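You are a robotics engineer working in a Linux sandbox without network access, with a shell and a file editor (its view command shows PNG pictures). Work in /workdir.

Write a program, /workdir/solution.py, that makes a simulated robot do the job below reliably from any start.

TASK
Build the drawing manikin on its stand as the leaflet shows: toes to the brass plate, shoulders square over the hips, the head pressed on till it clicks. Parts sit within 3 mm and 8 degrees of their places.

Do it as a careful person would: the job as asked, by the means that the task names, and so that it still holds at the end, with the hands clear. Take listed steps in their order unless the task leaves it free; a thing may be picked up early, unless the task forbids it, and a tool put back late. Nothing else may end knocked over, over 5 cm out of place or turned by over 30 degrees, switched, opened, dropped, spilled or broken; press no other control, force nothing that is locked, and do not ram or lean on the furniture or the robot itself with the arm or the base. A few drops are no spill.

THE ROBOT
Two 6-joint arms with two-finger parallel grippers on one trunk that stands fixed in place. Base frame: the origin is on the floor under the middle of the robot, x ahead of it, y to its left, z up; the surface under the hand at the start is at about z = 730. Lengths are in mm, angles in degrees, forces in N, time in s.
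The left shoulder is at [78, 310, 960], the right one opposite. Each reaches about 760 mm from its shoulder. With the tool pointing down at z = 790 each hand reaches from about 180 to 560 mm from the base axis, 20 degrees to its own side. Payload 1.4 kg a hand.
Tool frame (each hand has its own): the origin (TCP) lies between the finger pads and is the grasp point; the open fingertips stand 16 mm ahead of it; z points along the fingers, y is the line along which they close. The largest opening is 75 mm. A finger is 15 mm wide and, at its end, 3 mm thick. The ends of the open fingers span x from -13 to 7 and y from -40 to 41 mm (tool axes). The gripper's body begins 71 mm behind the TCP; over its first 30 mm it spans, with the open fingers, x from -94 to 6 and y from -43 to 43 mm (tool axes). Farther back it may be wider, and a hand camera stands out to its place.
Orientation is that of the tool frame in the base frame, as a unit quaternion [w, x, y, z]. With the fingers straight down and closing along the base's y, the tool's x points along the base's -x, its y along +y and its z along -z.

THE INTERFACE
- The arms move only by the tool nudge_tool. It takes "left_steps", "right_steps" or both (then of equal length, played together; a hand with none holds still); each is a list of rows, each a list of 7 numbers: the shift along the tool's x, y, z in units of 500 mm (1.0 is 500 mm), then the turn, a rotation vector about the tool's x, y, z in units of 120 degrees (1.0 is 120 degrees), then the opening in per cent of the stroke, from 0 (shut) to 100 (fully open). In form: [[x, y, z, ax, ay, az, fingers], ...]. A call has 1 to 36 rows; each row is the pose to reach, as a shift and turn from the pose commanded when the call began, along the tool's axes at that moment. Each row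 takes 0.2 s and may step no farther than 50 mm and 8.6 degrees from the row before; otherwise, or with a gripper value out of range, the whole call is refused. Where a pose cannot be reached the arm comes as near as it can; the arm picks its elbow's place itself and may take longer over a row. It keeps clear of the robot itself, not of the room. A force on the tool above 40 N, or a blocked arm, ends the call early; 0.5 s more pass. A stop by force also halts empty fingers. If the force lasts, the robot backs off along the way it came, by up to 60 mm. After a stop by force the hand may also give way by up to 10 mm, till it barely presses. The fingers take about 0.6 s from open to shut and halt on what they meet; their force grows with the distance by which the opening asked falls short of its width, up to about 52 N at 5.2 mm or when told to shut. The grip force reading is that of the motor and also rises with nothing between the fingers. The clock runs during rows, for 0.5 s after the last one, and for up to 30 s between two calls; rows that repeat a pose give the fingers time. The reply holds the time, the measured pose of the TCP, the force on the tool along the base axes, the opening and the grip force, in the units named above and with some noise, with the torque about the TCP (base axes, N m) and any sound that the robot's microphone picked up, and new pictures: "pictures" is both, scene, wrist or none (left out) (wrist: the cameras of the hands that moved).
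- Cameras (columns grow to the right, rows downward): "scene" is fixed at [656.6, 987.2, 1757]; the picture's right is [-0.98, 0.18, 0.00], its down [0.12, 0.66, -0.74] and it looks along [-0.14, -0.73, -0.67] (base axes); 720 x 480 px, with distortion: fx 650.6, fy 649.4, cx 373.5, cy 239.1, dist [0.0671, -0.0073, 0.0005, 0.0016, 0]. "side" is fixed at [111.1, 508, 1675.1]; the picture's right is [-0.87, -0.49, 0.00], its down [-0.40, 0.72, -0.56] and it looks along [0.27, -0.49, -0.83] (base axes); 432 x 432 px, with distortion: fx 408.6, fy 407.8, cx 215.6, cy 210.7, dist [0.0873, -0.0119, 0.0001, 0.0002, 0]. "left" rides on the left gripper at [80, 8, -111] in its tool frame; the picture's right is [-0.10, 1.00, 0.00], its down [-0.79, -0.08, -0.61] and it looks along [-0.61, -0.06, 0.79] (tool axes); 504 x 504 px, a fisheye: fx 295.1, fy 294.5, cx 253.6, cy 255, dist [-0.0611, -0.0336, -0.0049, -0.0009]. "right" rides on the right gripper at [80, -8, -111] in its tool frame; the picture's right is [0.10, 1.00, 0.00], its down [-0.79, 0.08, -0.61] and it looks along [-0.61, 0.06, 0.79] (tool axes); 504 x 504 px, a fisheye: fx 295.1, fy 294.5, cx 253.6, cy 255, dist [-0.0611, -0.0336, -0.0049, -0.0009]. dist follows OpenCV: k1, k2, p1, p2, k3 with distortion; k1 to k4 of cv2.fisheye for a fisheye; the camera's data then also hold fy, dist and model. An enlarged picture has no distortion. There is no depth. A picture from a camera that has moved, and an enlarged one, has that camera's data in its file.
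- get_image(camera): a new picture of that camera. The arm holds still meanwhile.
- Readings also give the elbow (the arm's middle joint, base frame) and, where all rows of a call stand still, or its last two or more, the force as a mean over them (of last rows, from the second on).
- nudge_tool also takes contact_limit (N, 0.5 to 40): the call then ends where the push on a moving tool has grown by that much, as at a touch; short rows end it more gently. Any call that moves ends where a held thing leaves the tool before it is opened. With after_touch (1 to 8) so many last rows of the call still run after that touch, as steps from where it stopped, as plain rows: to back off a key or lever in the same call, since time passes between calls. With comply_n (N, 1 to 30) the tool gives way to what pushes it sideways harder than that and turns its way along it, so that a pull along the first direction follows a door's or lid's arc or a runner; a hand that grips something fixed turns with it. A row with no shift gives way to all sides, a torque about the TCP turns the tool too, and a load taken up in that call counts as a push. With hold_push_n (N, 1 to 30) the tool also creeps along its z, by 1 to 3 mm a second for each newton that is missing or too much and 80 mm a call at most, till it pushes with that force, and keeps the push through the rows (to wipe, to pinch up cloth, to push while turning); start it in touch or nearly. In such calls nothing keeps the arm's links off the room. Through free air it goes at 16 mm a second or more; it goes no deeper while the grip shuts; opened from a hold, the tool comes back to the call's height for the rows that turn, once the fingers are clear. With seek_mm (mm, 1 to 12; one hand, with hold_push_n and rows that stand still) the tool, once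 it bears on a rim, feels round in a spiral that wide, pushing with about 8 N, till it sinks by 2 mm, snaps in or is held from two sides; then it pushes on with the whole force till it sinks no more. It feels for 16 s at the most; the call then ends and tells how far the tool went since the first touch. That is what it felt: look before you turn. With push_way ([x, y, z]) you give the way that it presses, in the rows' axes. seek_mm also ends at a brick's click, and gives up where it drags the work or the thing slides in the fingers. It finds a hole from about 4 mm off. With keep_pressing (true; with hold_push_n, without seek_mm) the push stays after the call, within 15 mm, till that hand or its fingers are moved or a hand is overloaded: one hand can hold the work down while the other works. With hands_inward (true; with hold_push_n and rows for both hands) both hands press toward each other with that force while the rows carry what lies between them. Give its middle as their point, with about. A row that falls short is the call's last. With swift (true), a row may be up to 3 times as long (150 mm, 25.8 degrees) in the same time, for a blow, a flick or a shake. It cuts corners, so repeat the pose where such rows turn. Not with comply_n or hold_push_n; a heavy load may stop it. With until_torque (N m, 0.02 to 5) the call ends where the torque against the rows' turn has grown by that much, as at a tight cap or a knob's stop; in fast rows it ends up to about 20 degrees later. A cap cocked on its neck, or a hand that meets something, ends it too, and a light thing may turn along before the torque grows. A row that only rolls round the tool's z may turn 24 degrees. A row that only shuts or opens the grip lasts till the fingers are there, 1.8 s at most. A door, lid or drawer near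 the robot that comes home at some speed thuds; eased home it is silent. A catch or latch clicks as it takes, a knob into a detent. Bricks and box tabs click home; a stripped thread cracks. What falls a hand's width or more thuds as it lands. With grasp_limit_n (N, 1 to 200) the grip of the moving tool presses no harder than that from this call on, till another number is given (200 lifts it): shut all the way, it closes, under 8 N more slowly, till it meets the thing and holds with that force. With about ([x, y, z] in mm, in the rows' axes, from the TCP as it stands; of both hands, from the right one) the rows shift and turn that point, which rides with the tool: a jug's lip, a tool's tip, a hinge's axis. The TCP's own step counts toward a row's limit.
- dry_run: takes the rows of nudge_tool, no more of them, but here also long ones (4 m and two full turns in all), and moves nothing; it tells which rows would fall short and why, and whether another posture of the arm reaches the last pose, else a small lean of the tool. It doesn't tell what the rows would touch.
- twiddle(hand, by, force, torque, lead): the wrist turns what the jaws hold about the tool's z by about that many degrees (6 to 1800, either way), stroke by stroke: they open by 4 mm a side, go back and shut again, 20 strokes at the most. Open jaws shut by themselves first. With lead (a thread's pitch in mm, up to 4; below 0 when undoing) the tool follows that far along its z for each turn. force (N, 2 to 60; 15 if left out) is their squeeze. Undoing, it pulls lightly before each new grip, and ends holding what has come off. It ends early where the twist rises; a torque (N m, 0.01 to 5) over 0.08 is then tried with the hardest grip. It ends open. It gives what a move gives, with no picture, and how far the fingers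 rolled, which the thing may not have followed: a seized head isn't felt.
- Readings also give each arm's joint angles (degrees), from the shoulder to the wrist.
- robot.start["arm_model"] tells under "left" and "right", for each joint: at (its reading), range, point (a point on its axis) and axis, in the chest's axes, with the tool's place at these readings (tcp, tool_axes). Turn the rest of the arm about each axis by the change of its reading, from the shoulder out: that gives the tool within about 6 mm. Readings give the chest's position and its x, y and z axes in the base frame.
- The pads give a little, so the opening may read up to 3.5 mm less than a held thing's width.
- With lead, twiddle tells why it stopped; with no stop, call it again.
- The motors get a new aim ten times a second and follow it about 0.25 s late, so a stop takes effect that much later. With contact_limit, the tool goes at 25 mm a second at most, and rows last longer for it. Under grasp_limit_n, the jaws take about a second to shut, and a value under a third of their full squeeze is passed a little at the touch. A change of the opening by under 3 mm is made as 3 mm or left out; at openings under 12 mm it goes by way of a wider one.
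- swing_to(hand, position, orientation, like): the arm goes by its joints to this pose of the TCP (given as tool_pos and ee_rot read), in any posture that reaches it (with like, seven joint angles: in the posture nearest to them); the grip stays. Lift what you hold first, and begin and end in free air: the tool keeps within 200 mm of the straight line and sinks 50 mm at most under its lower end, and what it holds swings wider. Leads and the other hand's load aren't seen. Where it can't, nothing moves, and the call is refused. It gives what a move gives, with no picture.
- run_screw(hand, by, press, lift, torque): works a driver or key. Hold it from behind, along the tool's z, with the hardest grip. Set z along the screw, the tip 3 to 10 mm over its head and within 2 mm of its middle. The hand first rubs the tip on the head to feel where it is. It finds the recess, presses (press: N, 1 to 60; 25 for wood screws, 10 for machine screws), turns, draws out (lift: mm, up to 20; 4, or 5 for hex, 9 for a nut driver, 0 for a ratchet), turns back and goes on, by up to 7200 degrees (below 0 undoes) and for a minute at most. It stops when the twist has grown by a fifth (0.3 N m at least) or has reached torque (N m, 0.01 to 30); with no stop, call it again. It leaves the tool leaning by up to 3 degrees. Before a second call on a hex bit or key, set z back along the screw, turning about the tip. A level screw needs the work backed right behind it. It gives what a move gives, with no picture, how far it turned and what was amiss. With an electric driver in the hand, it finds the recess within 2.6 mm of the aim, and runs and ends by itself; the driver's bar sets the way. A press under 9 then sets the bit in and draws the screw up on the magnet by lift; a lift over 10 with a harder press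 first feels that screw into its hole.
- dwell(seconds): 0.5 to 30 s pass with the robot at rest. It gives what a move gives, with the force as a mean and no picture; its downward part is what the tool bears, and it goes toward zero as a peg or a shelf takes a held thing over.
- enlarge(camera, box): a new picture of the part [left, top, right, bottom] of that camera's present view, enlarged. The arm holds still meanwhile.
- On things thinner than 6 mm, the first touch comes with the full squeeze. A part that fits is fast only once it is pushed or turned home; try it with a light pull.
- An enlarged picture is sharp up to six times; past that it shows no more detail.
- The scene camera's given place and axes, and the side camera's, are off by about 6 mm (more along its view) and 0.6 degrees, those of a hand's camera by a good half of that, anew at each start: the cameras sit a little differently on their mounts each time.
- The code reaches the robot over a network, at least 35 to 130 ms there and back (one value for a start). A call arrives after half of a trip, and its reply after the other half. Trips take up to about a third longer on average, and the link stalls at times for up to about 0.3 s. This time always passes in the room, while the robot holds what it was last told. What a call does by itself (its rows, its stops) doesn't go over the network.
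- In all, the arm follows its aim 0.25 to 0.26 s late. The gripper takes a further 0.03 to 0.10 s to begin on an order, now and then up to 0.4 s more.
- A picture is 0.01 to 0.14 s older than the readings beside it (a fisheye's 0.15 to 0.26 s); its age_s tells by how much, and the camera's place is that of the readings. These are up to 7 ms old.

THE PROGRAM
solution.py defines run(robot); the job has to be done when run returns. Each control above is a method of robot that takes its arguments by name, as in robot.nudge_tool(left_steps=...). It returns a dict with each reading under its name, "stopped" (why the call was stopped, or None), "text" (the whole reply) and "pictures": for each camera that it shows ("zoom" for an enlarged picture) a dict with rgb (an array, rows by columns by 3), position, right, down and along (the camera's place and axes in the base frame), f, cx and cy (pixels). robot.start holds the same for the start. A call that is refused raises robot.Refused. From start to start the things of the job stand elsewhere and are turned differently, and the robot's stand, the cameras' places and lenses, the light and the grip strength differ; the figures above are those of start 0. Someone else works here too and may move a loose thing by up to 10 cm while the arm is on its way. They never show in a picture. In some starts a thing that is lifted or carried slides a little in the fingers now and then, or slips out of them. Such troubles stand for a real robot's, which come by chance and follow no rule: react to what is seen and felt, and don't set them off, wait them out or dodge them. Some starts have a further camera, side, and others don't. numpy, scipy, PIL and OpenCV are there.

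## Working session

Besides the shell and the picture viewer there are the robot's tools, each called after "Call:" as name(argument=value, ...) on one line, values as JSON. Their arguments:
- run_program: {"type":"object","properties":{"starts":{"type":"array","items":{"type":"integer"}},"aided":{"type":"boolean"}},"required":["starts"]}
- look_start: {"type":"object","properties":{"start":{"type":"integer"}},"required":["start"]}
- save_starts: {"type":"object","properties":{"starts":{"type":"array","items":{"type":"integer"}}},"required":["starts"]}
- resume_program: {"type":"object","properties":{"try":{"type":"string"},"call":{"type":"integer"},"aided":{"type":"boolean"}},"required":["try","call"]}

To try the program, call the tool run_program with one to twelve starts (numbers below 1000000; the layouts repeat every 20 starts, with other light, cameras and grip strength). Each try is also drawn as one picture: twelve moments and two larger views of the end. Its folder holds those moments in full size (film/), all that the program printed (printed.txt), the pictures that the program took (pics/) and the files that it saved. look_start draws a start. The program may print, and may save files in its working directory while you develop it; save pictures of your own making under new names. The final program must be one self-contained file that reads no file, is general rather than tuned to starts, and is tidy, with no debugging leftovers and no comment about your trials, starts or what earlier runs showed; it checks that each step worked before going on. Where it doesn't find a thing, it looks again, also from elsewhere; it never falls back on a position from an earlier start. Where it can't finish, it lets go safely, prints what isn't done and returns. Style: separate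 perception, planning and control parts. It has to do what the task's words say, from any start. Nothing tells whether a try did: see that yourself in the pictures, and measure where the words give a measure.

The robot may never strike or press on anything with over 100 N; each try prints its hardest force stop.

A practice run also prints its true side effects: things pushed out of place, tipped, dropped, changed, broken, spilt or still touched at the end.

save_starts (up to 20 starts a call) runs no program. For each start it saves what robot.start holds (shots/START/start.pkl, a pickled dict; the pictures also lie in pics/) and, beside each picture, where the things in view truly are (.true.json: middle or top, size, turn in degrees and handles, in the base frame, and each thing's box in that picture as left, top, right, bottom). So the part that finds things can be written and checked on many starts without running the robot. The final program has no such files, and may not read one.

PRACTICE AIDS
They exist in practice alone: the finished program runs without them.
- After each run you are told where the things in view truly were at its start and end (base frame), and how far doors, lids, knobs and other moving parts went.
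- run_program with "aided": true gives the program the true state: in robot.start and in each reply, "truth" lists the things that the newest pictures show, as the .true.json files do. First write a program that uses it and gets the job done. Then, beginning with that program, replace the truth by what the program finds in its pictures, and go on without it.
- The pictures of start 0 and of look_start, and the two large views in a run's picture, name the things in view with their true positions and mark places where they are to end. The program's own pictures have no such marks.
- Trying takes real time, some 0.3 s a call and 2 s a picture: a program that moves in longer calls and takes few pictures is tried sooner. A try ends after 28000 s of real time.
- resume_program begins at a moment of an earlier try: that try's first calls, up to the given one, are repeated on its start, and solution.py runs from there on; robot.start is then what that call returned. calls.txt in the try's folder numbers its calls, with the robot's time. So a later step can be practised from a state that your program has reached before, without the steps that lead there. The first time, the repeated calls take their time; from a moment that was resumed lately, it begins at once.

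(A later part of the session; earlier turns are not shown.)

Call:
run_program(starts=[60,61,62,63,64,65,66,67,68,69,70,71], aided=false)

```text
start 60: the program ran to its end; ended at 4437 s after 1428 calls; force stops 0; side effects: none; picture: runs/037_start60/film.png
truly, at the start (base frame, mm): manikin shin middle [544.0, 136.0, 792.0], turned -90.0 degrees; manikin thigh middle [555.0, 199.0, 788.0], turned -90.0 degrees; manikin upper arm middle [455.0, 136.0, 776.0], turned -90.0 degrees; manikin forearm middle [455.0, 201.0, 770.0], turned -90.0 degrees; manikin hand middle [455.0, 266.0, 764.0], turned -90.0 degrees; manikin shin middle [544.0, -94.0, 792.0], turned -90.0 degrees; manikin thigh middle [555.0, -157.0, 788.0], turned -90.0 degrees; manikin upper arm middle [455.0, -94.0, 776.0], turned -90.0 degrees; manikin forearm middle [455.0, -159.0, 770.0], turned -90.0 degrees; manikin hand middle [455.0, -224.0, 764.0], turned -90.0 degrees; manikin hips middle [555.0, 276.0, 777.0], turned -90.0 degrees; manikin waist middle [373.0, 171.0, 751.0], turned -90.0 degrees; manikin chest middle [555.0, -264.0, 785.0], turned -90.0 degrees; manikin head middle [373.0, -129.0, 764.0], turned 180.0 degrees; rinsing cup middle [375.0, 441.0, 763.0], turned -90.0 degrees; clamp knob middle [365.0, 536.0, 750.0], turned 180.0 degrees
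truly, at the end (base frame, mm): manikin shin middle [509.0, 39.0, 814.0], turned -89.0 degrees; manikin thigh middle [520.0, 39.0, 896.0], turned -118.0 degrees; manikin upper arm middle [520.0, 82.0, 1071.0], turned -90.0 degrees; manikin forearm middle [521.0, 108.0, 1112.0], turned -74.0 degrees; manikin hand middle [521.0, 128.0, 1141.0], turned -94.0 degrees; manikin shin middle [509.0, 3.0, 814.0], turned -89.0 degrees; manikin thigh middle [520.0, 3.0, 896.0], turned -26.0 degrees; manikin upper arm middle [520.0, -40.0, 1071.0], turned -104.0 degrees; manikin forearm middle [519.0, -66.0, 1112.0], turned -100.0 degrees; manikin hand middle [519.0, -86.0, 1142.0], turned -87.0 degrees; manikin hips middle [520.0, 21.0, 963.0], turned -90.0 degrees; manikin waist middle [520.0, 21.0, 973.0], turned -103.0 degrees; manikin chest middle [520.0, 21.0, 1025.0], turned -90.0 degrees; manikin head middle [520.0, 21.0, 1076.0], turned -135.0 degrees; rinsing cup middle [375.0, 441.0, 763.0], turned -90.0 degrees; canvas clamp middle [487.0, 481.0, 753.0], turned -90.0 degrees
The manikin is built.

start 61: the program ran to its end; ended at 4124 s after 1313 calls; force stops 0; side effects: none; picture: runs/037_start61/film.png
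truly, at the start (base frame, mm): manikin shin middle [544.0, 136.0, 792.0], turned -90.0 degrees; manikin thigh middle [555.0, 199.0, 788.0], turned -90.0 degrees; manikin upper arm middle [455.0, 136.0, 776.0], turned -90.0 degrees; manikin forearm middle [455.0, 201.0, 770.0], turned -90.0 degrees; manikin hand middle [455.0, 266.0, 764.0], turned -90.0 degrees; manikin shin middle [544.0, -94.0, 792.0], turned -90.0 degrees; manikin thigh middle [555.0, -157.0, 788.0], turned -90.0 degrees; manikin upper arm middle [455.0, -94.0, 776.0], turned -90.0 degrees; manikin forearm middle [455.0, -159.0, 770.0], turned -90.0 degrees; manikin hand middle [455.0, -224.0, 764.0], turned -90.0 degrees; manikin hips middle [555.0, 276.0, 777.0], turned -90.0 degrees; manikin waist middle [373.0, 171.0, 751.0], turned -90.0 degrees; manikin chest middle [555.0, -264.0, 785.0], turned -90.0 degrees; manikin head middle [373.0, -129.0, 764.0], turned 180.0 degrees; rinsing cup middle [375.0, 441.0, 763.0], turned -90.0 degrees; manikin parts board middle [485.0, -99.0, 741.0], turned -90.0 degrees
truly, at the end (base frame, mm): manikin shin middle [509.0, 39.0, 814.0], turned -90.0 degrees; manikin thigh middle [520.0, 39.0, 896.0], turned -105.0 degrees; manikin upper arm middle [521.0, 82.0, 1071.0], turned -92.0 degrees; manikin forearm middle [521.0, 108.0, 1112.0], turned -76.0 degrees; manikin hand middle [521.0, 128.0, 1141.0], turned -93.0 degrees; manikin shin middle [509.0, 3.0, 814.0], turned -90.0 degrees; manikin thigh middle [520.0, 3.0, 896.0], turned -31.0 degrees; manikin upper arm middle [519.0, -40.0, 1071.0], turned -91.0 degrees; manikin forearm middle [518.0, -66.0, 1112.0], turned -109.0 degrees; manikin hand middle [518.0, -86.0, 1142.0], turned -89.0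 degrees; manikin hips middle [520.0, 21.0, 963.0], turned -90.0 degrees; manikin waist middle [520.0, 21.0, 973.0], turned -90.0 degrees; manikin chest middle [520.0, 21.0, 1025.0], turned -91.0 degrees; manikin head middle [520.0, 21.0, 1076.0], turned -136.0 degrees; rinsing cup middle [375.0, 441.0, 763.0], turned -90.0 degrees; canvas clamp middle [487.0, 481.0, 753.0], turned -90.0 degrees
The manikin is built.

start 62: the program ran to its end; ended at 3932 s after 1326 calls; force stops 0; side effects: none; picture: runs/037_start62/film.png
truly, at the start (base frame, mm): manikin shin middle [544.0, 136.0, 792.0], turned -90.0 degrees; manikin thigh middle [555.0, 199.0, 788.0], turned -90.0 degrees; manikin upper arm middle [455.0, 136.0, 776.0], turned -90.0 degrees; manikin forearm middle [455.0, 201.0, 770.0], turned -90.0 degrees; manikin hand middle [455.0, 266.0, 764.0], turned -90.0 degrees; manikin shin middle [544.0, -94.0, 792.0], turned -90.0 degrees; manikin thigh middle [555.0, -157.0, 788.0], turned -90.0 degrees; manikin upper arm middle [455.0, -94.0, 776.0], turned -90.0 degrees; manikin forearm middle [455.0, -159.0, 770.0], turned -90.0 degrees; manikin hand middle [455.0, -224.0, 764.0], turned -90.0 degrees; manikin hips middle [555.0, 276.0, 777.0], turned -90.0 degrees; manikin waist middle [373.0, 171.0, 751.0], turned -90.0 degrees; manikin chest middle [555.0, -264.0, 785.0], turned -90.0 degrees; manikin head middle [373.0, -129.0, 764.0], turned 180.0 degrees; rinsing cup middle [375.0, 441.0, 763.0], turned -90.0 degrees; clamp knob middle [365.0, 536.0, 750.0], turned 180.0 degrees
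truly, at the end (base frame, mm): manikin shin middle [509.0, 39.0, 814.0], turned -90.0 degrees; manikin thigh middle [520.0, 39.0, 896.0], turned -120.0 degrees; manikin upper arm middle [519.0, 82.0, 1071.0], turned -92.0 degrees; manikin forearm middle [519.0, 108.0, 1112.0], turned -78.0 degrees; manikin hand middle [519.0, 128.0, 1141.0], turned -93.0 degrees; manikin shin middle [509.0, 3.0, 814.0], turned -90.0 degrees; manikin thigh middle [520.0, 3.0, 896.0], turned -29.0 degrees; manikin upper arm middle [520.0, -40.0, 1071.0], turned -89.0 degrees; manikin forearm middle [520.0, -66.0, 1112.0], turned -107.0 degrees; manikin hand middle [520.0, -86.0, 1142.0], turned -88.0 degrees; manikin hips middle [520.0, 21.0, 963.0], turned -90.0 degrees; manikin waist middle [520.0, 21.0, 973.0], turned -128.0 degrees; manikin chest middle [520.0, 21.0, 1025.0], turned -90.0 degrees; manikin head middle [520.0, 21.0, 1076.0], turned -135.0 degrees; rinsing cup middle [375.0, 441.0, 763.0], turned -90.0 degrees; canvas clamp middle [487.0, 481.0, 753.0], turned -90.0 degrees
waist: the waist is not where it was
The manikin is built.

start 63: the program ran to its end; ended at 4215 s after 1375 calls; force stops 0; side effects: none; picture: runs/037_start63/film.png
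truly, at the start (base frame, mm): manikin shin middle [544.0, 136.0, 792.0], turned -90.0 degrees; manikin thigh middle [555.0, 199.0, 788.0], turned -90.0 degrees; manikin upper arm middle [455.0, 136.0, 776.0], turned -90.0 degrees; manikin forearm middle [455.0, 201.0, 770.0], turned -90.0 degrees; manikin hand middle [455.0, 266.0, 764.0], turned -90.0 degrees; manikin shin middle [544.0, -94.0, 792.0], turned -90.0 degrees; manikin thigh middle [555.0, -157.0, 788.0], turned -90.0 degrees; manikin upper arm middle [455.0, -94.0, 776.0], turned -90.0 degrees; manikin forearm middle [455.0, -159.0, 770.0], turned -90.0 degrees; manikin hand middle [455.0, -224.0, 764.0], turned -90.0 degrees; manikin hips middle [555.0, 276.0, 777.0], turned -90.0 degrees; manikin waist middle [373.0, 171.0, 751.0], turned -90.0 degrees; manikin chest middle [555.0, -264.0, 785.0], turned -90.0 degrees; manikin head middle [373.0, -129.0, 764.0], turned 180.0 degrees; rinsing cup middle [375.0, 441.0, 763.0], turned -90.0 degrees; clamp knob middle [365.0, 536.0, 750.0], turned 180.0 degrees
truly, at the end (base frame, mm): manikin shin middle [509.0, 39.0, 814.0], turned -90.0 degrees; manikin thigh middle [520.0, 39.0, 896.0], turned -105.0 degrees; manikin upper arm middle [521.0, 82.0, 1071.0], turned -78.0 degrees; manikin forearm middle [521.0, 108.0, 1111.0], turned -73.0 degrees; manikin hand middle [522.0, 128.0, 1141.0], turned -92.0 degrees; manikin shin middle [509.0, 3.0, 814.0], turned -90.0 degrees; manikin thigh middle [520.0, 2.0, 896.0], turned -30.0 degrees; manikin upper arm middle [520.0, -41.0, 1071.0], turned -86.0 degrees; manikin forearm middle [519.0, -67.0, 1112.0], turned -105.0 degrees; manikin hand middle [519.0, -87.0, 1142.0], turned -89.0 degrees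; manikin hips middle [520.0, 21.0, 963.0], turned -90.0 degrees; manikin waist middle [520.0, 21.0, 973.0], turned -113.0 degrees; manikin chest middle [520.0, 21.0, 1025.0], turned -90.0 degrees; manikin head middle [520.0, 21.0, 1076.0], turned -136.0 degrees; rinsing cup middle [375.0, 441.0, 763.0], turned -90.0 degrees; canvas clamp middle [487.0, 481.0, 753.0], turned -90.0 degrees
The manikin is built.

start 64: the program ran to its end; ended at 3799 s after 1332 calls; force stops 0; side effects: none; picture: runs/037_start64/film.png
truly, at the start (base frame, mm): manikin shin middle [544.0, 136.0, 792.0], turned -90.0 degrees; manikin thigh middle [555.0, 199.0, 788.0], turned -90.0 degrees; manikin upper arm middle [455.0, 136.0, 776.0], turned -90.0 degrees; manikin forearm middle [455.0, 201.0, 770.0], turned -90.0 degrees; manikin hand middle [455.0, 266.0, 764.0], turned -90.0 degrees; manikin shin middle [544.0, -94.0, 792.0], turned -90.0 degrees; manikin thigh middle [555.0, -157.0, 788.0], turned -90.0 degrees; manikin upper arm middle [455.0, -94.0, 776.0], turned -90.0 degrees; manikin forearm middle [455.0, -159.0, 770.0], turned -90.0 degrees; manikin hand middle [455.0, -224.0, 764.0], turned -90.0 degrees; manikin hips middle [555.0, 276.0, 777.0], turned -90.0 degrees; manikin waist middle [373.0, 171.0, 751.0], turned -90.0 degrees; manikin chest middle [555.0, -264.0, 785.0], turned -90.0 degrees; manikin head middle [373.0, -129.0, 764.0], turned 180.0 degrees; rinsing cup middle [375.0, 441.0, 763.0], turned -90.0 degrees; clamp knob middle [365.0, 536.0, 750.0], turned 180.0 degrees
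truly, at the end (base frame, mm): manikin shin middle [509.0, 39.0, 814.0], turned -90.0 degrees; manikin thigh middle [520.0, 39.0, 896.0], turned -106.0 degrees; manikin upper arm middle [519.0, 81.0, 1071.0], turned -91.0 degrees; manikin forearm middle [519.0, 108.0, 1112.0], turned -74.0 degrees; manikin hand middle [518.0, 128.0, 1141.0], turned -93.0 degrees; manikin shin middle [509.0, 3.0, 814.0], turned -90.0 degrees; manikin thigh middle [520.0, 3.0, 896.0], turned -16.0 degrees; manikin upper arm middle [520.0, -41.0, 1071.0], turned -94.0 degrees; manikin forearm middle [520.0, -67.0, 1112.0], turned -110.0 degrees; manikin hand middle [520.0, -86.0, 1142.0], turned -89.0 degrees; manikin hips middle [520.0, 20.0, 963.0], turned -90.0 degrees; manikin waist middle [520.0, 21.0, 973.0], turned -127.0 degrees; manikin chest middle [520.0, 20.0, 1025.0], turned -89.0 degrees; manikin head middle [520.0, 20.0, 1076.0], turned 165.0 degrees; rinsing cup middle [375.0, 441.0, 763.0], turned -90.0 degrees; canvas clamp middle [487.0, 481.0, 753.0], turned -90.0 degrees
The manikin is built.

start 65: the program ran to its end; ended at 3972 s after 1338 calls; force stops 0; side effects: none; picture: runs/037_start65/film.png
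truly, at the start (base frame, mm): manikin shin middle [544.0, 136.0, 792.0], turned -90.0 degrees; manikin thigh middle [555.0, 199.0, 788.0], turned -90.0 degrees; manikin upper arm middle [455.0, 136.0, 776.0], turned -90.0 degrees; manikin forearm middle [455.0, 201.0, 770.0], turned -90.0 degrees; manikin hand middle [455.0, 266.0, 764.0], turned -90.0 degrees; manikin shin middle [544.0, -94.0, 792.0], turned -90.0 degrees; manikin thigh middle [555.0, -157.0, 788.0], turned -90.0 degrees; manikin upper arm middle [455.0, -94.0, 776.0], turned -90.0 degrees; manikin forearm middle [455.0, -159.0, 770.0], turned -90.0 degrees; manikin hand middle [455.0, -224.0, 764.0], turned -90.0 degrees; manikin hips middle [555.0, 276.0, 777.0], turned -90.0 degrees; manikin waist middle [373.0, 171.0, 751.0], turned -90.0 degrees; manikin chest middle [555.0, -264.0, 785.0], turned -90.0 degrees; manikin head middle [373.0, -129.0, 764.0], turned 180.0 degrees; rinsing cup middle [375.0, 441.0, 763.0], turned -90.0 degrees; clamp knob middle [365.0, 536.0, 750.0], turned 180.0 degrees
truly, at the end (base frame, mm): manikin shin middle [509.0, 39.0, 814.0], turned -90.0 degrees; manikin thigh middle [520.0, 39.0, 896.0], turned -105.0 degrees; manikin upper arm middle [520.0, 82.0, 1071.0], turned -92.0 degrees; manikin forearm middle [520.0, 108.0, 1112.0], turned -73.0 degrees; manikin hand middle [520.0, 128.0, 1142.0], turned -93.0 degrees; manikin shin middle [509.0, 3.0, 814.0], turned -90.0 degrees; manikin thigh middle [520.0, 3.0, 896.0], turned -29.0 degrees; manikin upper arm middle [519.0, -40.0, 1071.0], turned -92.0 degrees; manikin forearm middle [519.0, -66.0, 1112.0], turned -106.0 degrees; manikin hand middle [519.0, -86.0, 1142.0], turned -89.0 degrees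; manikin hips middle [520.0, 21.0, 963.0], turned -90.0 degrees; manikin waist middle [520.0, 21.0, 973.0], turned -105.0 degrees; manikin chest middle [520.0, 21.0, 1025.0], turned -91.0 degrees; manikin head middle [520.0, 21.0, 1076.0], turned -136.0 degrees; rinsing cup middle [375.0, 441.0, 763.0], turned -90.0 degrees; canvas clamp middle [487.0, 481.0, 753.0], turned -90.0 degrees
The manikin is built.

start 66: the program ran to its end; ended at 10086 s after 2642 calls; force stops 0; side effects: none; picture: runs/037_start66/film.png
truly, at the start (base frame, mm): manikin shin middle [544.0, 136.0, 792.0], turned -90.0 degrees; manikin thigh middle [555.0, 199.0, 788.0], turned -90.0 degrees; manikin upper arm middle [455.0, 136.0, 776.0], turned -90.0 degrees; manikin forearm middle [455.0, 201.0, 770.0], turned -90.0 degrees; manikin hand middle [455.0, 266.0, 764.0], turned -90.0 degrees; manikin shin middle [544.0, -94.0, 792.0], turned -90.0 degrees; manikin thigh middle [555.0, -157.0, 788.0], turned -90.0 degrees; manikin upper arm middle [455.0, -94.0, 776.0], turned -90.0 degrees; manikin forearm middle [455.0, -159.0, 770.0], turned -90.0 degrees; manikin hand middle [455.0, -224.0, 764.0], turned -90.0 degrees; manikin hips middle [555.0, 276.0, 777.0], turned -90.0 degrees; manikin waist middle [373.0, 171.0, 751.0], turned -90.0 degrees; manikin chest middle [555.0, -264.0, 785.0], turned -90.0 degrees; manikin head middle [373.0, -129.0, 764.0], turned 180.0 degrees; rinsing cup middle [375.0, 441.0, 763.0], turned -90.0 degrees; clamp knob middle [365.0, 536.0, 750.0], turned 180.0 degrees
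truly, at the end (base frame, mm): manikin shin middle [509.0, 39.0, 814.0], turned -91.0 degrees; manikin thigh middle [520.0, 39.0, 896.0], turned -123.0 degrees; manikin upper arm middle [521.0, 82.0, 1071.0], turned -89.0 degrees; manikin forearm middle [522.0, 108.0, 1112.0], turned -74.0 degrees; manikin hand middle [522.0, 129.0, 1141.0], turned -86.0 degrees; manikin shin middle [509.0, 3.0, 814.0], turned -90.0 degrees; manikin thigh middle [520.0, 3.0, 896.0], turned -27.0 degrees; manikin upper arm middle [518.0, -40.0, 1071.0], turned -89.0 degrees; manikin forearm middle [518.0, -66.0, 1112.0], turned -109.0 degrees; manikin hand middle [517.0, -86.0, 1142.0], turned -90.0 degrees; manikin hips middle [520.0, 21.0, 963.0], turned -90.0 degrees; manikin waist middle [520.0, 21.0, 973.0], turned -105.0 degrees; manikin chest middle [520.0, 21.0, 1025.0], turned -91.0 degrees; manikin head middle [520.0, 21.0, 1076.0], turned -137.0 degrees; rinsing cup middle [375.0, 441.0, 763.0], turned -90.0 degrees; canvas clamp middle [487.0, 481.0, 753.0], turned -90.0 degrees
right hand: the right hand does not go onto its pin
The manikin is built.

start 67: the program ran to its end; ended at 4226 s after 1357 calls; force stops 0; side effects: none; picture: runs/037_start67/film.png
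truly, at the start (base frame, mm): manikin shin middle [544.0, 136.0, 792.0], turned -90.0 degrees; manikin thigh middle [555.0, 199.0, 788.0], turned -90.0 degrees; manikin upper arm middle [455.0, 136.0, 776.0], turned -90.0 degrees; manikin forearm middle [455.0, 201.0, 770.0], turned -90.0 degrees; manikin hand middle [455.0, 266.0, 764.0], turned -90.0 degrees; manikin shin middle [544.0, -94.0, 792.0], turned -90.0 degrees; manikin thigh middle [555.0, -157.0, 788.0], turned -90.0 degrees; manikin upper arm middle [455.0, -94.0, 776.0], turned -90.0 degrees; manikin forearm middle [455.0, -159.0, 770.0], turned -90.0 degrees; manikin hand middle [455.0, -224.0, 764.0], turned -90.0 degrees; manikin hips middle [555.0, 276.0, 777.0], turned -90.0 degrees; manikin waist middle [373.0, 171.0, 751.0], turned -90.0 degrees; manikin chest middle [555.0, -264.0, 785.0], turned -90.0 degrees; manikin head middle [373.0, -129.0, 764.0], turned 180.0 degrees; rinsing cup middle [375.0, 441.0, 763.0], turned -90.0 degrees; clamp knob middle [365.0, 536.0, 750.0], turned 180.0 degrees
truly, at the end (base frame, mm): manikin shin middle [509.0, 39.0, 814.0], turned -90.0 degrees; manikin thigh middle [520.0, 39.0, 896.0], turned -104.0 degrees; manikin upper arm middle [520.0, 82.0, 1071.0], turned -90.0 degrees; manikin forearm middle [521.0, 108.0, 1112.0], turned -70.0 degrees; manikin hand middle [521.0, 128.0, 1142.0], turned -91.0 degrees; manikin shin middle [509.0, 3.0, 814.0], turned -90.0 degrees; manikin thigh middle [520.0, 3.0, 896.0], turned -29.0 degrees; manikin upper arm middle [520.0, -40.0, 1071.0], turned -90.0 degrees; manikin forearm middle [519.0, -66.0, 1112.0], turned -104.0 degrees; manikin hand middle [519.0, -86.0, 1142.0], turned -90.0 degrees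; manikin hips middle [520.0, 21.0, 963.0], turned -90.0 degrees; manikin waist middle [520.0, 21.0, 973.0], turned -112.0 degrees; manikin chest middle [520.0, 21.0, 1025.0], turned -90.0 degrees; manikin head middle [520.0, 21.0, 1076.0], turned -135.0 degrees; rinsing cup middle [375.0, 441.0, 763.0], turned -90.0 degrees; canvas clamp middle [487.0, 481.0, 753.0], turned -90.0 degrees
The manikin is built.

start 68: the program ran to its end; ended at 5641 s after 1597 calls; force stops 0; side effects: none; picture: runs/037_start68/film.png
truly, at the start (base frame, mm): manikin shin middle [544.0, 136.0, 792.0], turned -90.0 degrees; manikin thigh middle [555.0, 199.0, 788.0], turned -90.0 degrees; manikin upper arm middle [455.0, 136.0, 776.0], turned -90.0 degrees; manikin forearm middle [455.0, 201.0, 770.0], turned -90.0 degrees; manikin hand middle [455.0, 266.0, 764.0], turned -90.0 degrees; manikin shin middle [544.0, -94.0, 792.0], turned -90.0 degrees; manikin thigh middle [555.0, -157.0, 788.0], turned -90.0 degrees; manikin upper arm middle [455.0, -94.0, 776.0], turned -90.0 degrees; manikin forearm middle [455.0, -159.0, 770.0], turned -90.0 degrees; manikin hand middle [455.0, -224.0, 764.0], turned -90.0 degrees; manikin hips middle [555.0, 276.0, 777.0], turned -90.0 degrees; manikin waist middle [373.0, 171.0, 751.0], turned -90.0 degrees; manikin chest middle [555.0, -264.0, 785.0], turned -90.0 degrees; manikin head middle [373.0, -129.0, 764.0], turned 180.0 degrees; rinsing cup middle [375.0, 441.0, 763.0], turned -90.0 degrees; clamp knob middle [365.0, 536.0, 750.0], turned 180.0 degrees
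truly, at the end (base frame, mm): manikin shin middle [510.0, 39.0, 814.0], turned -90.0 degrees; manikin thigh middle [520.0, 39.0, 896.0], turned -120.0 degrees; manikin upper arm middle [520.0, 82.0, 1071.0], turned -83.0 degrees; manikin forearm middle [520.0, 108.0, 1111.0], turned -70.0 degrees; manikin hand middle [520.0, 129.0, 1141.0], turned -89.0 degrees; manikin shin middle [510.0, 3.0, 814.0], turned -90.0 degrees; manikin thigh middle [520.0, 3.0, 896.0], turned -29.0 degrees; manikin upper arm middle [520.0, -40.0, 1071.0], turned -89.0 degrees; manikin forearm middle [520.0, -66.0, 1112.0], turned -126.0 degrees; manikin hand middle [520.0, -86.0, 1142.0], turned -87.0 degrees; manikin hips middle [520.0, 21.0, 963.0], turned -90.0 degrees; manikin waist middle [520.0, 21.0, 973.0], turned -97.0 degrees; manikin chest middle [520.0, 21.0, 1025.0], turned -90.0 degrees; manikin head middle [520.0, 21.0, 1076.0], turned -134.0 degrees; rinsing cup middle [375.0, 441.0, 763.0], turned -90.0 degrees; canvas clamp middle [487.0, 481.0, 753.0], turned -90.0 degrees
waist: the waist is not where it was
The manikin is built.

start 69: the program ran to its end; ended at 4098 s after 1383 calls; force stops 0; side effects: none; picture: runs/037_start69/film.png
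truly, at the start (base frame, mm): manikin shin middle [544.0, 136.0, 792.0], turned -90.0 degrees; manikin thigh middle [555.0, 199.0, 788.0], turned -90.0 degrees; manikin upper arm middle [455.0, 136.0, 776.0], turned -90.0 degrees; manikin forearm middle [455.0, 201.0, 770.0], turned -90.0 degrees; manikin hand middle [455.0, 266.0, 764.0], turned -90.0 degrees; manikin shin middle [544.0, -94.0, 792.0], turned -90.0 degrees; manikin thigh middle [555.0, -157.0, 788.0], turned -90.0 degrees; manikin upper arm middle [455.0, -94.0, 776.0], turned -90.0 degrees; manikin forearm middle [455.0, -159.0, 770.0], turned -90.0 degrees; manikin hand middle [455.0, -224.0, 764.0], turned -90.0 degrees; manikin hips middle [555.0, 276.0, 777.0], turned -90.0 degrees; manikin waist middle [373.0, 171.0, 751.0], turned -90.0 degrees; manikin chest middle [555.0, -264.0, 785.0], turned -90.0 degrees; manikin head middle [373.0, -129.0, 764.0], turned 180.0 degrees; rinsing cup middle [375.0, 441.0, 763.0], turned -90.0 degrees; clamp knob middle [365.0, 536.0, 750.0], turned 180.0 degrees
truly, at the end (base frame, mm): manikin shin middle [509.0, 39.0, 814.0], turned -89.0 degrees; manikin thigh middle [520.0, 39.0, 896.0], turned -117.0 degrees; manikin upper arm middle [520.0, 82.0, 1071.0], turned -88.0 degrees; manikin forearm middle [520.0, 108.0, 1112.0], turned -73.0 degrees; manikin hand middle [520.0, 128.0, 1141.0], turned -92.0 degrees; manikin shin middle [509.0, 3.0, 814.0], turned -91.0 degrees; manikin thigh middle [520.0, 3.0, 896.0], turned -30.0 degrees; manikin upper arm middle [520.0, -40.0, 1071.0], turned -86.0 degrees; manikin forearm middle [520.0, -66.0, 1112.0], turned -103.0 degrees; manikin hand middle [520.0, -86.0, 1142.0], turned -88.0 degrees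; manikin hips middle [520.0, 21.0, 963.0], turned -90.0 degrees; manikin waist middle [520.0, 21.0, 973.0], turned -102.0 degrees; manikin chest middle [520.0, 21.0, 1025.0], turned -90.0 degrees; manikin head middle [520.0, 21.0, 1076.0], turned -134.0 degrees; rinsing cup middle [375.0, 441.0, 763.0], turned -90.0 degrees; canvas clamp middle [487.0, 481.0, 753.0], turned -90.0 degrees
The manikin is built.

start 70: the program ran to its end; ended at 4009 s after 1328 calls; force stops 0; side effects: none; picture: runs/037_start70/film.png
truly, at the start (base frame, mm): manikin shin middle [544.0, 136.0, 792.0], turned -90.0 degrees; manikin thigh middle [555.0, 199.0, 788.0], turned -90.0 degrees; manikin upper arm middle [455.0, 136.0, 776.0], turned -90.0 degrees; manikin forearm middle [455.0, 201.0, 770.0], turned -90.0 degrees; manikin hand middle [455.0, 266.0, 764.0], turned -90.0 degrees; manikin shin middle [544.0, -94.0, 792.0], turned -90.0 degrees; manikin thigh middle [555.0, -157.0, 788.0], turned -90.0 degrees; manikin upper arm middle [455.0, -94.0, 776.0], turned -90.0 degrees; manikin forearm middle [455.0, -159.0, 770.0], turned -90.0 degrees; manikin hand middle [455.0, -224.0, 764.0], turned -90.0 degrees; manikin hips middle [555.0, 276.0, 777.0], turned -90.0 degrees; manikin waist middle [373.0, 171.0, 751.0], turned -90.0 degrees; manikin chest middle [555.0, -264.0, 785.0], turned -90.0 degrees; manikin head middle [373.0, -129.0, 764.0], turned 180.0 degrees; rinsing cup middle [375.0, 441.0, 763.0], turned -90.0 degrees; clamp knob middle [365.0, 536.0, 750.0], turned 180.0 degrees
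truly, at the end (base frame, mm): manikin shin middle [509.0, 39.0, 814.0], turned -89.0 degrees; manikin thigh middle [520.0, 39.0, 896.0], turned -120.0 degrees; manikin upper arm middle [519.0, 82.0, 1071.0], turned -92.0 degrees; manikin forearm middle [519.0, 108.0, 1112.0], turned -77.0 degrees; manikin hand middle [518.0, 128.0, 1141.0], turned -93.0 degrees; manikin shin middle [509.0, 3.0, 814.0], turned -90.0 degrees; manikin thigh middle [520.0, 3.0, 896.0], turned -30.0 degrees; manikin upper arm middle [520.0, -40.0, 1071.0], turned -92.0 degrees; manikin forearm middle [520.0, -66.0, 1112.0], turned -108.0 degrees; manikin hand middle [520.0, -86.0, 1142.0], turned -90.0 degrees; manikin hips middle [520.0, 21.0, 963.0], turned -90.0 degrees; manikin waist middle [520.0, 21.0, 973.0], turned -113.0 degrees; manikin chest middle [520.0, 21.0, 1025.0], turned -90.0 degrees; manikin head middle [520.0, 21.0, 1076.0], turned -135.0 degrees; rinsing cup middle [375.0, 441.0, 763.0], turned -90.0 degrees; canvas clamp middle [487.0, 481.0, 753.0], turned -90.0 degrees
The manikin is built.

start 71: the program ran to its end; ended at 4312 s after 1363 calls; force stops 0; side effects: none; picture: runs/037_start71/film.png
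truly, at the start (base frame, mm): manikin shin middle [544.0, 136.0, 792.0], turned -90.0 degrees; manikin thigh middle [555.0, 199.0, 788.0], turned -90.0 degrees; manikin upper arm middle [455.0, 136.0, 776.0], turned -90.0 degrees; manikin forearm middle [455.0, 201.0, 770.0], turned -90.0 degrees; manikin hand middle [455.0, 266.0, 764.0], turned -90.0 degrees; manikin shin middle [544.0, -94.0, 792.0], turned -90.0 degrees; manikin thigh middle [555.0, -157.0, 788.0], turned -90.0 degrees; manikin upper arm middle [455.0, -94.0, 776.0], turned -90.0 degrees; manikin forearm middle [455.0, -159.0, 770.0], turned -90.0 degrees; manikin hand middle [455.0, -224.0, 764.0], turned -90.0 degrees; manikin hips middle [555.0, 276.0, 777.0], turned -90.0 degrees; manikin waist middle [373.0, 171.0, 751.0], turned -90.0 degrees; manikin chest middle [555.0, -264.0, 785.0], turned -90.0 degrees; manikin head middle [373.0, -129.0, 764.0], turned 180.0 degrees; rinsing cup middle [375.0, 441.0, 763.0], turned -90.0 degrees; clamp knob middle [365.0, 536.0, 750.0], turned 180.0 degrees
truly, at the end (base frame, mm): manikin shin middle [509.0, 39.0, 814.0], turned -89.0 degrees; manikin thigh middle [520.0, 39.0, 896.0], turned -119.0 degrees; manikin upper arm middle [520.0, 82.0, 1071.0], turned -89.0 degrees; manikin forearm middle [520.0, 108.0, 1112.0], turned -72.0 degrees; manikin hand middle [521.0, 128.0, 1141.0], turned -94.0 degrees; manikin shin middle [509.0, 3.0, 814.0], turned -90.0 degrees; manikin thigh middle [520.0, 3.0, 896.0], turned -28.0 degrees; manikin upper arm middle [520.0, -40.0, 1071.0], turned -89.0 degrees; manikin forearm middle [520.0, -66.0, 1112.0], turned -105.0 degrees; manikin hand middle [520.0, -86.0, 1142.0], turned -88.0 degrees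; manikin hips middle [520.0, 21.0, 963.0], turned -90.0 degrees; manikin waist middle [520.0, 21.0, 973.0], turned -103.0 degrees; manikin chest middle [520.0, 21.0, 1025.0], turned -90.0 degrees; manikin head middle [520.0, 21.0, 1076.0], turned -135.0 degrees; rinsing cup middle [375.0, 441.0, 763.0], turned -90.0 degrees; canvas clamp middle [487.0, 481.0, 753.0], turned -90.0 degrees
The manikin is built.
```

View /workdir/runs/037_start66/film.png

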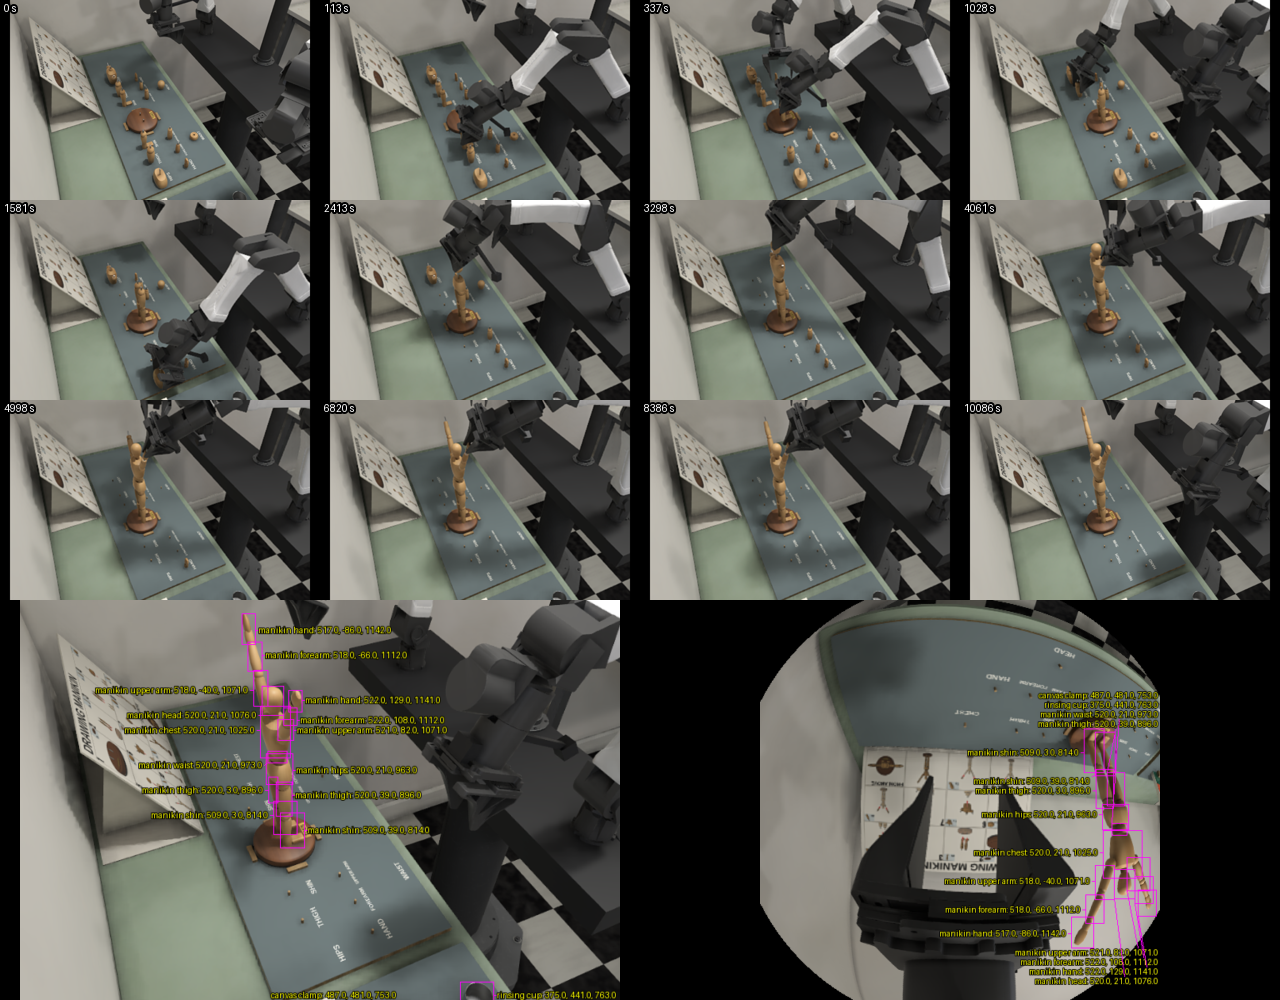

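```bash
cd /workdir && ls runs/037_start66 && head -5 runs/037_start66/calls.txt | cut -c1-400 && for s in 60 61 62 63 64 65 66 67 68 69 70 71; do echo -n "$s: "; grep -ciE "click|snap" runs/037_start$s/calls.txt; done; ls runs/037_start66/pics | wc -l
```

```text
calls.txt
film
film.png
pics
printed.txt
solution.py
1 3.7 s nudge_tool
2 3.8 s get_image
3 7.9 s enlarge
4 8.4 s enlarge
5 8.9 s enlarge
60: 0
61: 0
62: 0
63: 0
64: 0
65: 0
66: 0
67: 0
68: 0
69: 0
70: 0
71: 0
974
```

```bash
cd /workdir && cat runs/037_start66/printed.txt; awk 'NR>1280 && NR%25==0' runs/037_start66/calls.txt | tr '\n' ';'; ls runs/037_start66/pics | sed -n '1,6p;480,500p;960,974p'; cat src/g_arm.py
```

```text
right hand: the right hand does not go onto its pin
The manikin is built.
1300 4489.9 s nudge_tool;1325 4531.8 s nudge_tool;1350 4645.2 s nudge_tool;1375 4748.9 s nudge_tool;1400 4786.4 s nudge_tool;1425 4879.9 s nudge_tool;1450 4997.9 s nudge_tool;1475 5134.4 s nudge_tool;1500 5251.8 s nudge_tool;1525 5396.2 s nudge_tool;1550 5435.0 s enlarge;1575 5490.9 s nudge_tool;1600 5545.6 s nudge_tool;1625 5665.6 s enlarge;1650 5762.4 s enlarge;1675 5824.3 s nudge_tool;1700 5956.4 s nudge_tool;1725 6024.4 s nudge_tool;1750 6136.9 s nudge_tool;1775 6243.5 s nudge_tool;1800 6385.7 s nudge_tool;1825 6482.6 s nudge_tool;1850 6621.9 s nudge_tool;1875 6707.1 s nudge_tool;1900 6833.1 s nudge_tool;1925 6934.3 s nudge_tool;1950 7071.0 s nudge_tool;1975 7177.7 s nudge_tool;2000 7308.5 s nudge_tool;2025 7426.2 s nudge_tool;2050 7562.9 s nudge_tool;2075 7674.8 s nudge_tool;2100 7811.4 s nudge_tool;2125 7942.0 s nudge_tool;2150 8072.6 s nudge_tool;2175 8209.4 s nudge_tool;2200 8324.5 s nudge_tool;2225 8441.4 s enlarge;2250 8561.7 s nudge_tool;2275 8691.7 s get_image;2300 8797.5 s nudge_tool;2325 8917.2 s nudge_tool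;2350 9047.9 s nudge_tool;2375 9160.6 s nudge_tool;2400 9267.6 s nudge_tool;2425 9404.1 s nudge_tool;2450 9540.8 s nudge_tool;2475 9642.1 s enlarge;2500 9700.1 s nudge_tool;2525 9837.6 s nudge_tool;2550 9917.4 s nudge_tool;2575 9985.6 s nudge_tool;2600 10047.3 s get_image;2625 10070.0 s nudge_tool;000_left.json
000_left.png
000_right.json
000_right.png
000_scene.json
000_scene.png
2202_zoom.png
220_zoom.json
220_zoom.png
2217_zoom.json
2217_zoom.png
2218_zoom.json
2218_zoom.png
221_zoom.json
221_zoom.png
2242_zoom.json
2242_zoom.png
2243_zoom.json
2243_zoom.png
2268_zoom.json
2268_zoom.png
2269_zoom.json
2269_zoom.png
2301_zoom.json
2301_zoom.png
2302_zoom.json
2302_zoom.png
965_zoom.png
967_zoom.json
967_zoom.png
968_zoom.json
968_zoom.png
974_left.json
974_left.png
975_zoom.json
975_zoom.png
979_zoom.json
979_zoom.png
993_zoom.json
993_zoom.png
998_zoom.json
998_zoom.png
# ======================================================================================
# Control 1: moving one arm, whose joints are soft and stick.
# ======================================================================================


class Arm:
    """A joint slips only once its command leads it by some way; under a lesser pull it creeps."""

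    CREEP_PULL = np.array([0.33, 1.1, 0.45, 0.8, 0.5, 0.5])
    CREEP_RATE = np.array([0.023, 0.0072, 0.021, 0.005, 0.002, 0.006])  # per second
    LOAD_SHARE = np.array([0, 0.9, 0.6, 0.3, 0, 0])  # of the friction at the usual load
    USUAL_LOAD = np.array([1, 7, 4.7, 0.85, 1, 1])  # N m
    STIFFNESS = np.array([1.4, 1.4, 1.4, 0.17, 0.17, 0.17])  # N m per degree
    FELT = np.array([0.65, 0.65, 0.65, 0.07, 0.07, 0.07])  # the part of it that the force reading shows
    FOLD = np.array([0, -0.5, 1, -0.5, 0, 0])

    def __init__(self, robot, world, hand):
        self.robot, self.world, self.hand = robot, world, hand
        self.lead = np.array([[0.5, 1.3, 1.05, 1.45, 1.0, 0.85], [-0.5, -1.85, -1.45, -1.5, -1.0, -0.85]])
        self.fingers = 100.0
        self.reply = robot.start

    def take(self, reply):
        self.reply = reply
        for hand in self.world.hands:
            hand.take(reply)

    def ask(self, control, **arguments):
        try:
            return control(**arguments)
        except self.robot.Refused as refusal:
            raise Trouble(f"a call for the {self.hand.side} arm was refused: {refusal}") from refusal

    def send(self, commands, **options):
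        """Plays joint commands, one a row, as steps of the tool."""
        hand = self.hand
        rows, last = [], hand.command
        for command in commands:
            gap = difference(*hand.linkage.pose(np.array([last, command])))
            rows += list(np.linspace(last, command, int(max(norm(gap[:3]) / 45, norm(gap[3:]) / 7.5)) + 2)[1:])
            last = command
        for first in range(0, len(rows), 36):
            chunk = np.array(rows[first:first + 36])
            steps = twist(inv(hand.linkage.pose(hand.command)) @ hand.linkage.pose(chunk)) / ([500] * 3 + [120] * 3)
            steps = [[*map(float, step), self.fingers] for step in steps]
            reply = self.ask(self.robot.nudge_tool, **{hand.side + "_steps": steps}, pictures="none", **options)
            if reply["stopped"] or "out of reach" in reply["text"]:
                self.regain(reply)
                raise Trouble(f"the {hand.side} arm was stopped: {reply['stopped'] or 'out of reach'}")
            hand.command = chunk[-1]
            self.take(reply)
        return self.reply

    def regain(self, reply):
        """After a stop the commands of both arms are unknown; a move to where a hand is makes its own known again."""
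        for hand in self.world.hands:
            side, hand.command = hand.side, hand.read(reply)
            with contextlib.suppress(self.robot.Refused):
                reply = self.robot.swing_to(hand=side, position=reply[side + "_tool_pos"],
                                            orientation=reply[side + "_ee_rot"], like=reply[side + "_joint angles"])
        self.take(reply)

    def steady(self):
        """Takes the pull off the joints, but for enough to keep the first one's backlash taken up."""
        pull = np.eye(6)[0] * np.copysign(0.2, self.hand.pull[0])
        for _ in range(3):
            self.send([self.hand.command_for(self.hand.joints, pull)])
            if abs(self.hand.pull[0]) > self.hand.TAUT:
                break

    def follow(self, postures, spacing=26):
        """Goes through the postures, each joint's command leading it by what its friction takes."""
        hand = self.hand
        commands, way, last = [], np.zeros(6), hand.joints
        for posture in postures:
            if np.abs(posture - last).max() > 0.02:
                change = posture - last
                way = np.sign(change) * (np.abs(change) > 0.15)
                for joints in joint_line(hand, last, posture, spacing)[1:]:
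                    friction = 1 + self.LOAD_SHARE * (np.abs(hand.linkage.load(joints)) / self.USUAL_LOAD - 1)
                    commands.append(hand.command_for(joints, np.select([way > 0, way < 0], self.lead) * friction))
                last = posture
        if commands:
            self.send(commands + commands[-1:] * 2 + [hand.command_for(last, np.eye(6)[0] * 0.25 * way[0])])
            short = np.clip(last - hand.joints, -0.6, 0.6) * (np.abs(change) > 1)
            self.lead += 0.15 * short * np.array([way > 0, way < 0])

    def travel(self, joints):
        self.follow(plan_route(self.world, self.hand, joints))

    def slide(self, goal, spacing=12):
        """A straight move of the tool, as far as the arm reaches; it ends some two millimetres off."""
        tool = self.hand.tool.pose
        count = int(norm(origin(goal) - origin(tool)) / 20) + 1
        joints, miss = self.hand.solve(between(tool, goal, np.arange(1, count + 1) / count), self.hand.joints)
        self.follow(joints[np.maximum.accumulate(miss) < 3], spacing)

    def fold_error(self):
        """By how much the motors' aims miss the command in the fold of the arm, as the force reading shows."""
        hand = self.hand
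        force_by_pull = -inv(hand.linkage.jacobian(hand.joints).T)[:3] * RAD * 1000 * self.FELT
        fold = force_by_pull @ self.FOLD
        return (self.reply[hand.side + "_wrist_force"] - force_by_pull @ hand.pull) @ fold / (fold @ fold)

    def lean(self, pull):
        """Puts a pull on the first three joints, turning the command as little as the wrist's joints allow."""
        hand = self.hand
        command = hand.command_for(hand.joints, np.r_[pull, 0, 0, 0] - 0.8 * self.fold_error() * self.FOLD)
        turns = hand.linkage.jacobian(hand.joints)[3:]
        wrist = np.linalg.solve(turns[:, 3:], turns @ (hand.command - command))
        command[3:] += np.clip(wrist, -self.CREEP_PULL[3:], self.CREEP_PULL[3:])
        self.send([command] * 3)

    def creep(self, point, goal, axis=Z, across=0.2, along=0.6):
        """Brings a point of the tool to a goal, slowly: across the axis sooner than along it.

        It gives up when a joint slips or when the point comes no nearer.
        """
        hand = self.hand
        distances = [np.inf] * 10
        while True:
            at = apply(hand.tool.pose, point)
            height = (goal - at) @ axis
            aside = goal - at - height * axis
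            distances.append(2 * norm(aside) + abs(height))
            if (norm(aside) < across and abs(height) < along) or min(distances[-10:]) > min(distances[:-10]) - 0.2:
                break
            way = aside + np.clip(height, -1, 1) * axis
            speeds = hand.linkage.jacobian(hand.true_joints(hand.joints), point)[:3] * self.CREEP_RATE
            velocity = speeds @ (hand.pull + self.fold_error() * self.FOLD)
            if velocity @ unit(way) > max(0.7 * norm(velocity), 0.02):
                self.send([hand.command] * int(np.clip(way @ velocity / (velocity @ velocity) - 0.5, 0.6, 6) / 0.2))
            else:
                pull = np.linalg.solve(speeds[:, :3], way)
                self.lean(pull / max(np.abs(pull / self.CREEP_PULL[:3]).max(), 3.5))
            if norm(apply(hand.tool.pose, point) - at) > 2:
                break
        self.steady()

    def press(self, tool, point, force):
        """Pulls at the joints so that a point of the tool, posed so, bears with this force on what it touches."""
        hand = self.hand
        joints = hand.solve(tool, hand.joints)[0]
        torque = force @ hand.linkage.jacobian(hand.true_joints(joints), point)[:3] / RAD / 1000
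        command = hand.command_for(joints, torque / self.STIFFNESS)
        return self.send(list(np.linspace(hand.command, command, 4)[1:]) + [command] * 2)

    def grip(self, width, **options):
        self.fingers = float(np.clip(width / STROKE * 100, 0, 100))
        return self.send([self.hand.command] * 4, **options)

    def picture(self, points=None, margin=10):
        """A view from this hand's camera: all of it, or enlarged around some points."""
        side = self.hand.side
        if points is None:
            return self.hand.view(self.ask(self.robot.get_image, camera=side)["pictures"][side])
        reply = self.ask(self.robot.enlarge, camera=side, box=self.hand.frame_around(points, margin))
        return self.hand.view(reply["pictures"]["zoom"])
```

```bash
cd /workdir && python - <<'E'
import glob,re,cv2,numpy as np
fs=sorted(glob.glob('runs/037_start66/pics/*_zoom.png'),key=lambda f:int(re.findall(r'(\d+)_zoom',f)[0]))
fs=[f for f in fs if int(re.findall(r'(\d+)_zoom',f)[0])>1500]
print(len(fs),[int(re.findall(r'(\d+)_zoom',f)[0]) for f in fs])
sel=fs[:: max(1,len(fs)//40)]
ims=[]
for f in fs[:60]:
    im=cv2.resize(cv2.imread(f),(190,190)); cv2.putText(im,re.findall(r'(\d+)_zoom',f)[0],(3,14),0,0.5,(0,255,255),1); ims.append(im)
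while len(ims)%10: ims.append(np.zeros_like(ims[0]))
cv2.imwrite('v.png',np.vstack([np.hstack(ims[i:i+10]) for i in range(0,len(ims),10)]))
E
```

```text
183 [1508, 1509, 1526, 1527, 1546, 1547, 1580, 1581, 1612, 1613, 1615, 1616, 1618, 1619, 1621, 1622, 1629, 1633, 1643, 1647, 1652, 1653, 1656, 1657, 1664, 1665, 1674, 1675, 1678, 1679, 1708, 1709, 1720, 1721, 1734, 1735, 1737, 1738, 1740, 1741, 1748, 1749, 1753, 1779, 1792, 1799, 1803, 1808, 1809, 1812, 1813, 1826, 1827, 1842, 1843, 1856, 1857, 1878, 1879, 1892, 1893, 1896, 1897, 1946, 1947, 1960, 1961, 1976, 1977, 1994, 1995, 2009, 2010, 2024, 2025, 2042, 2043, 2057, 2058, 2072, 2073, 2091, 2092, 2112, 2113, 2126, 2127, 2143, 2144, 2157, 2158, 2180, 2181, 2201, 2202, 2217, 2218, 2242, 2243, 2268, 2269, 2301, 2302, 2316, 2317, 2336, 2337, 2365, 2370, 2371, 2374, 2375, 2405, 2406, 2437, 2438, 2452, 2453, 2466, 2467, 2470, 2471, 2474, 2475, 2495, 2496, 2525, 2526, 2548, 2549, 2569, 2570, 2572, 2573, 2575, 2576, 2583, 2584, 2588, 2618, 2624, 2638, 2642, 2648, 2649, 2652, 2653, 2657, 2658, 2683, 2684, 2686, 2687, 2689, 2690, 2698, 2699, 2700, 2701, 2702, 2703, 2704, 2705, 2710, 2711, 2712, 2713, 2714, 2715, 2716, 2717, 2722, 2723, 2724, 2725, 2726, 2727, 2728, 2729, 2730, 2731, 2732, 2733]
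```

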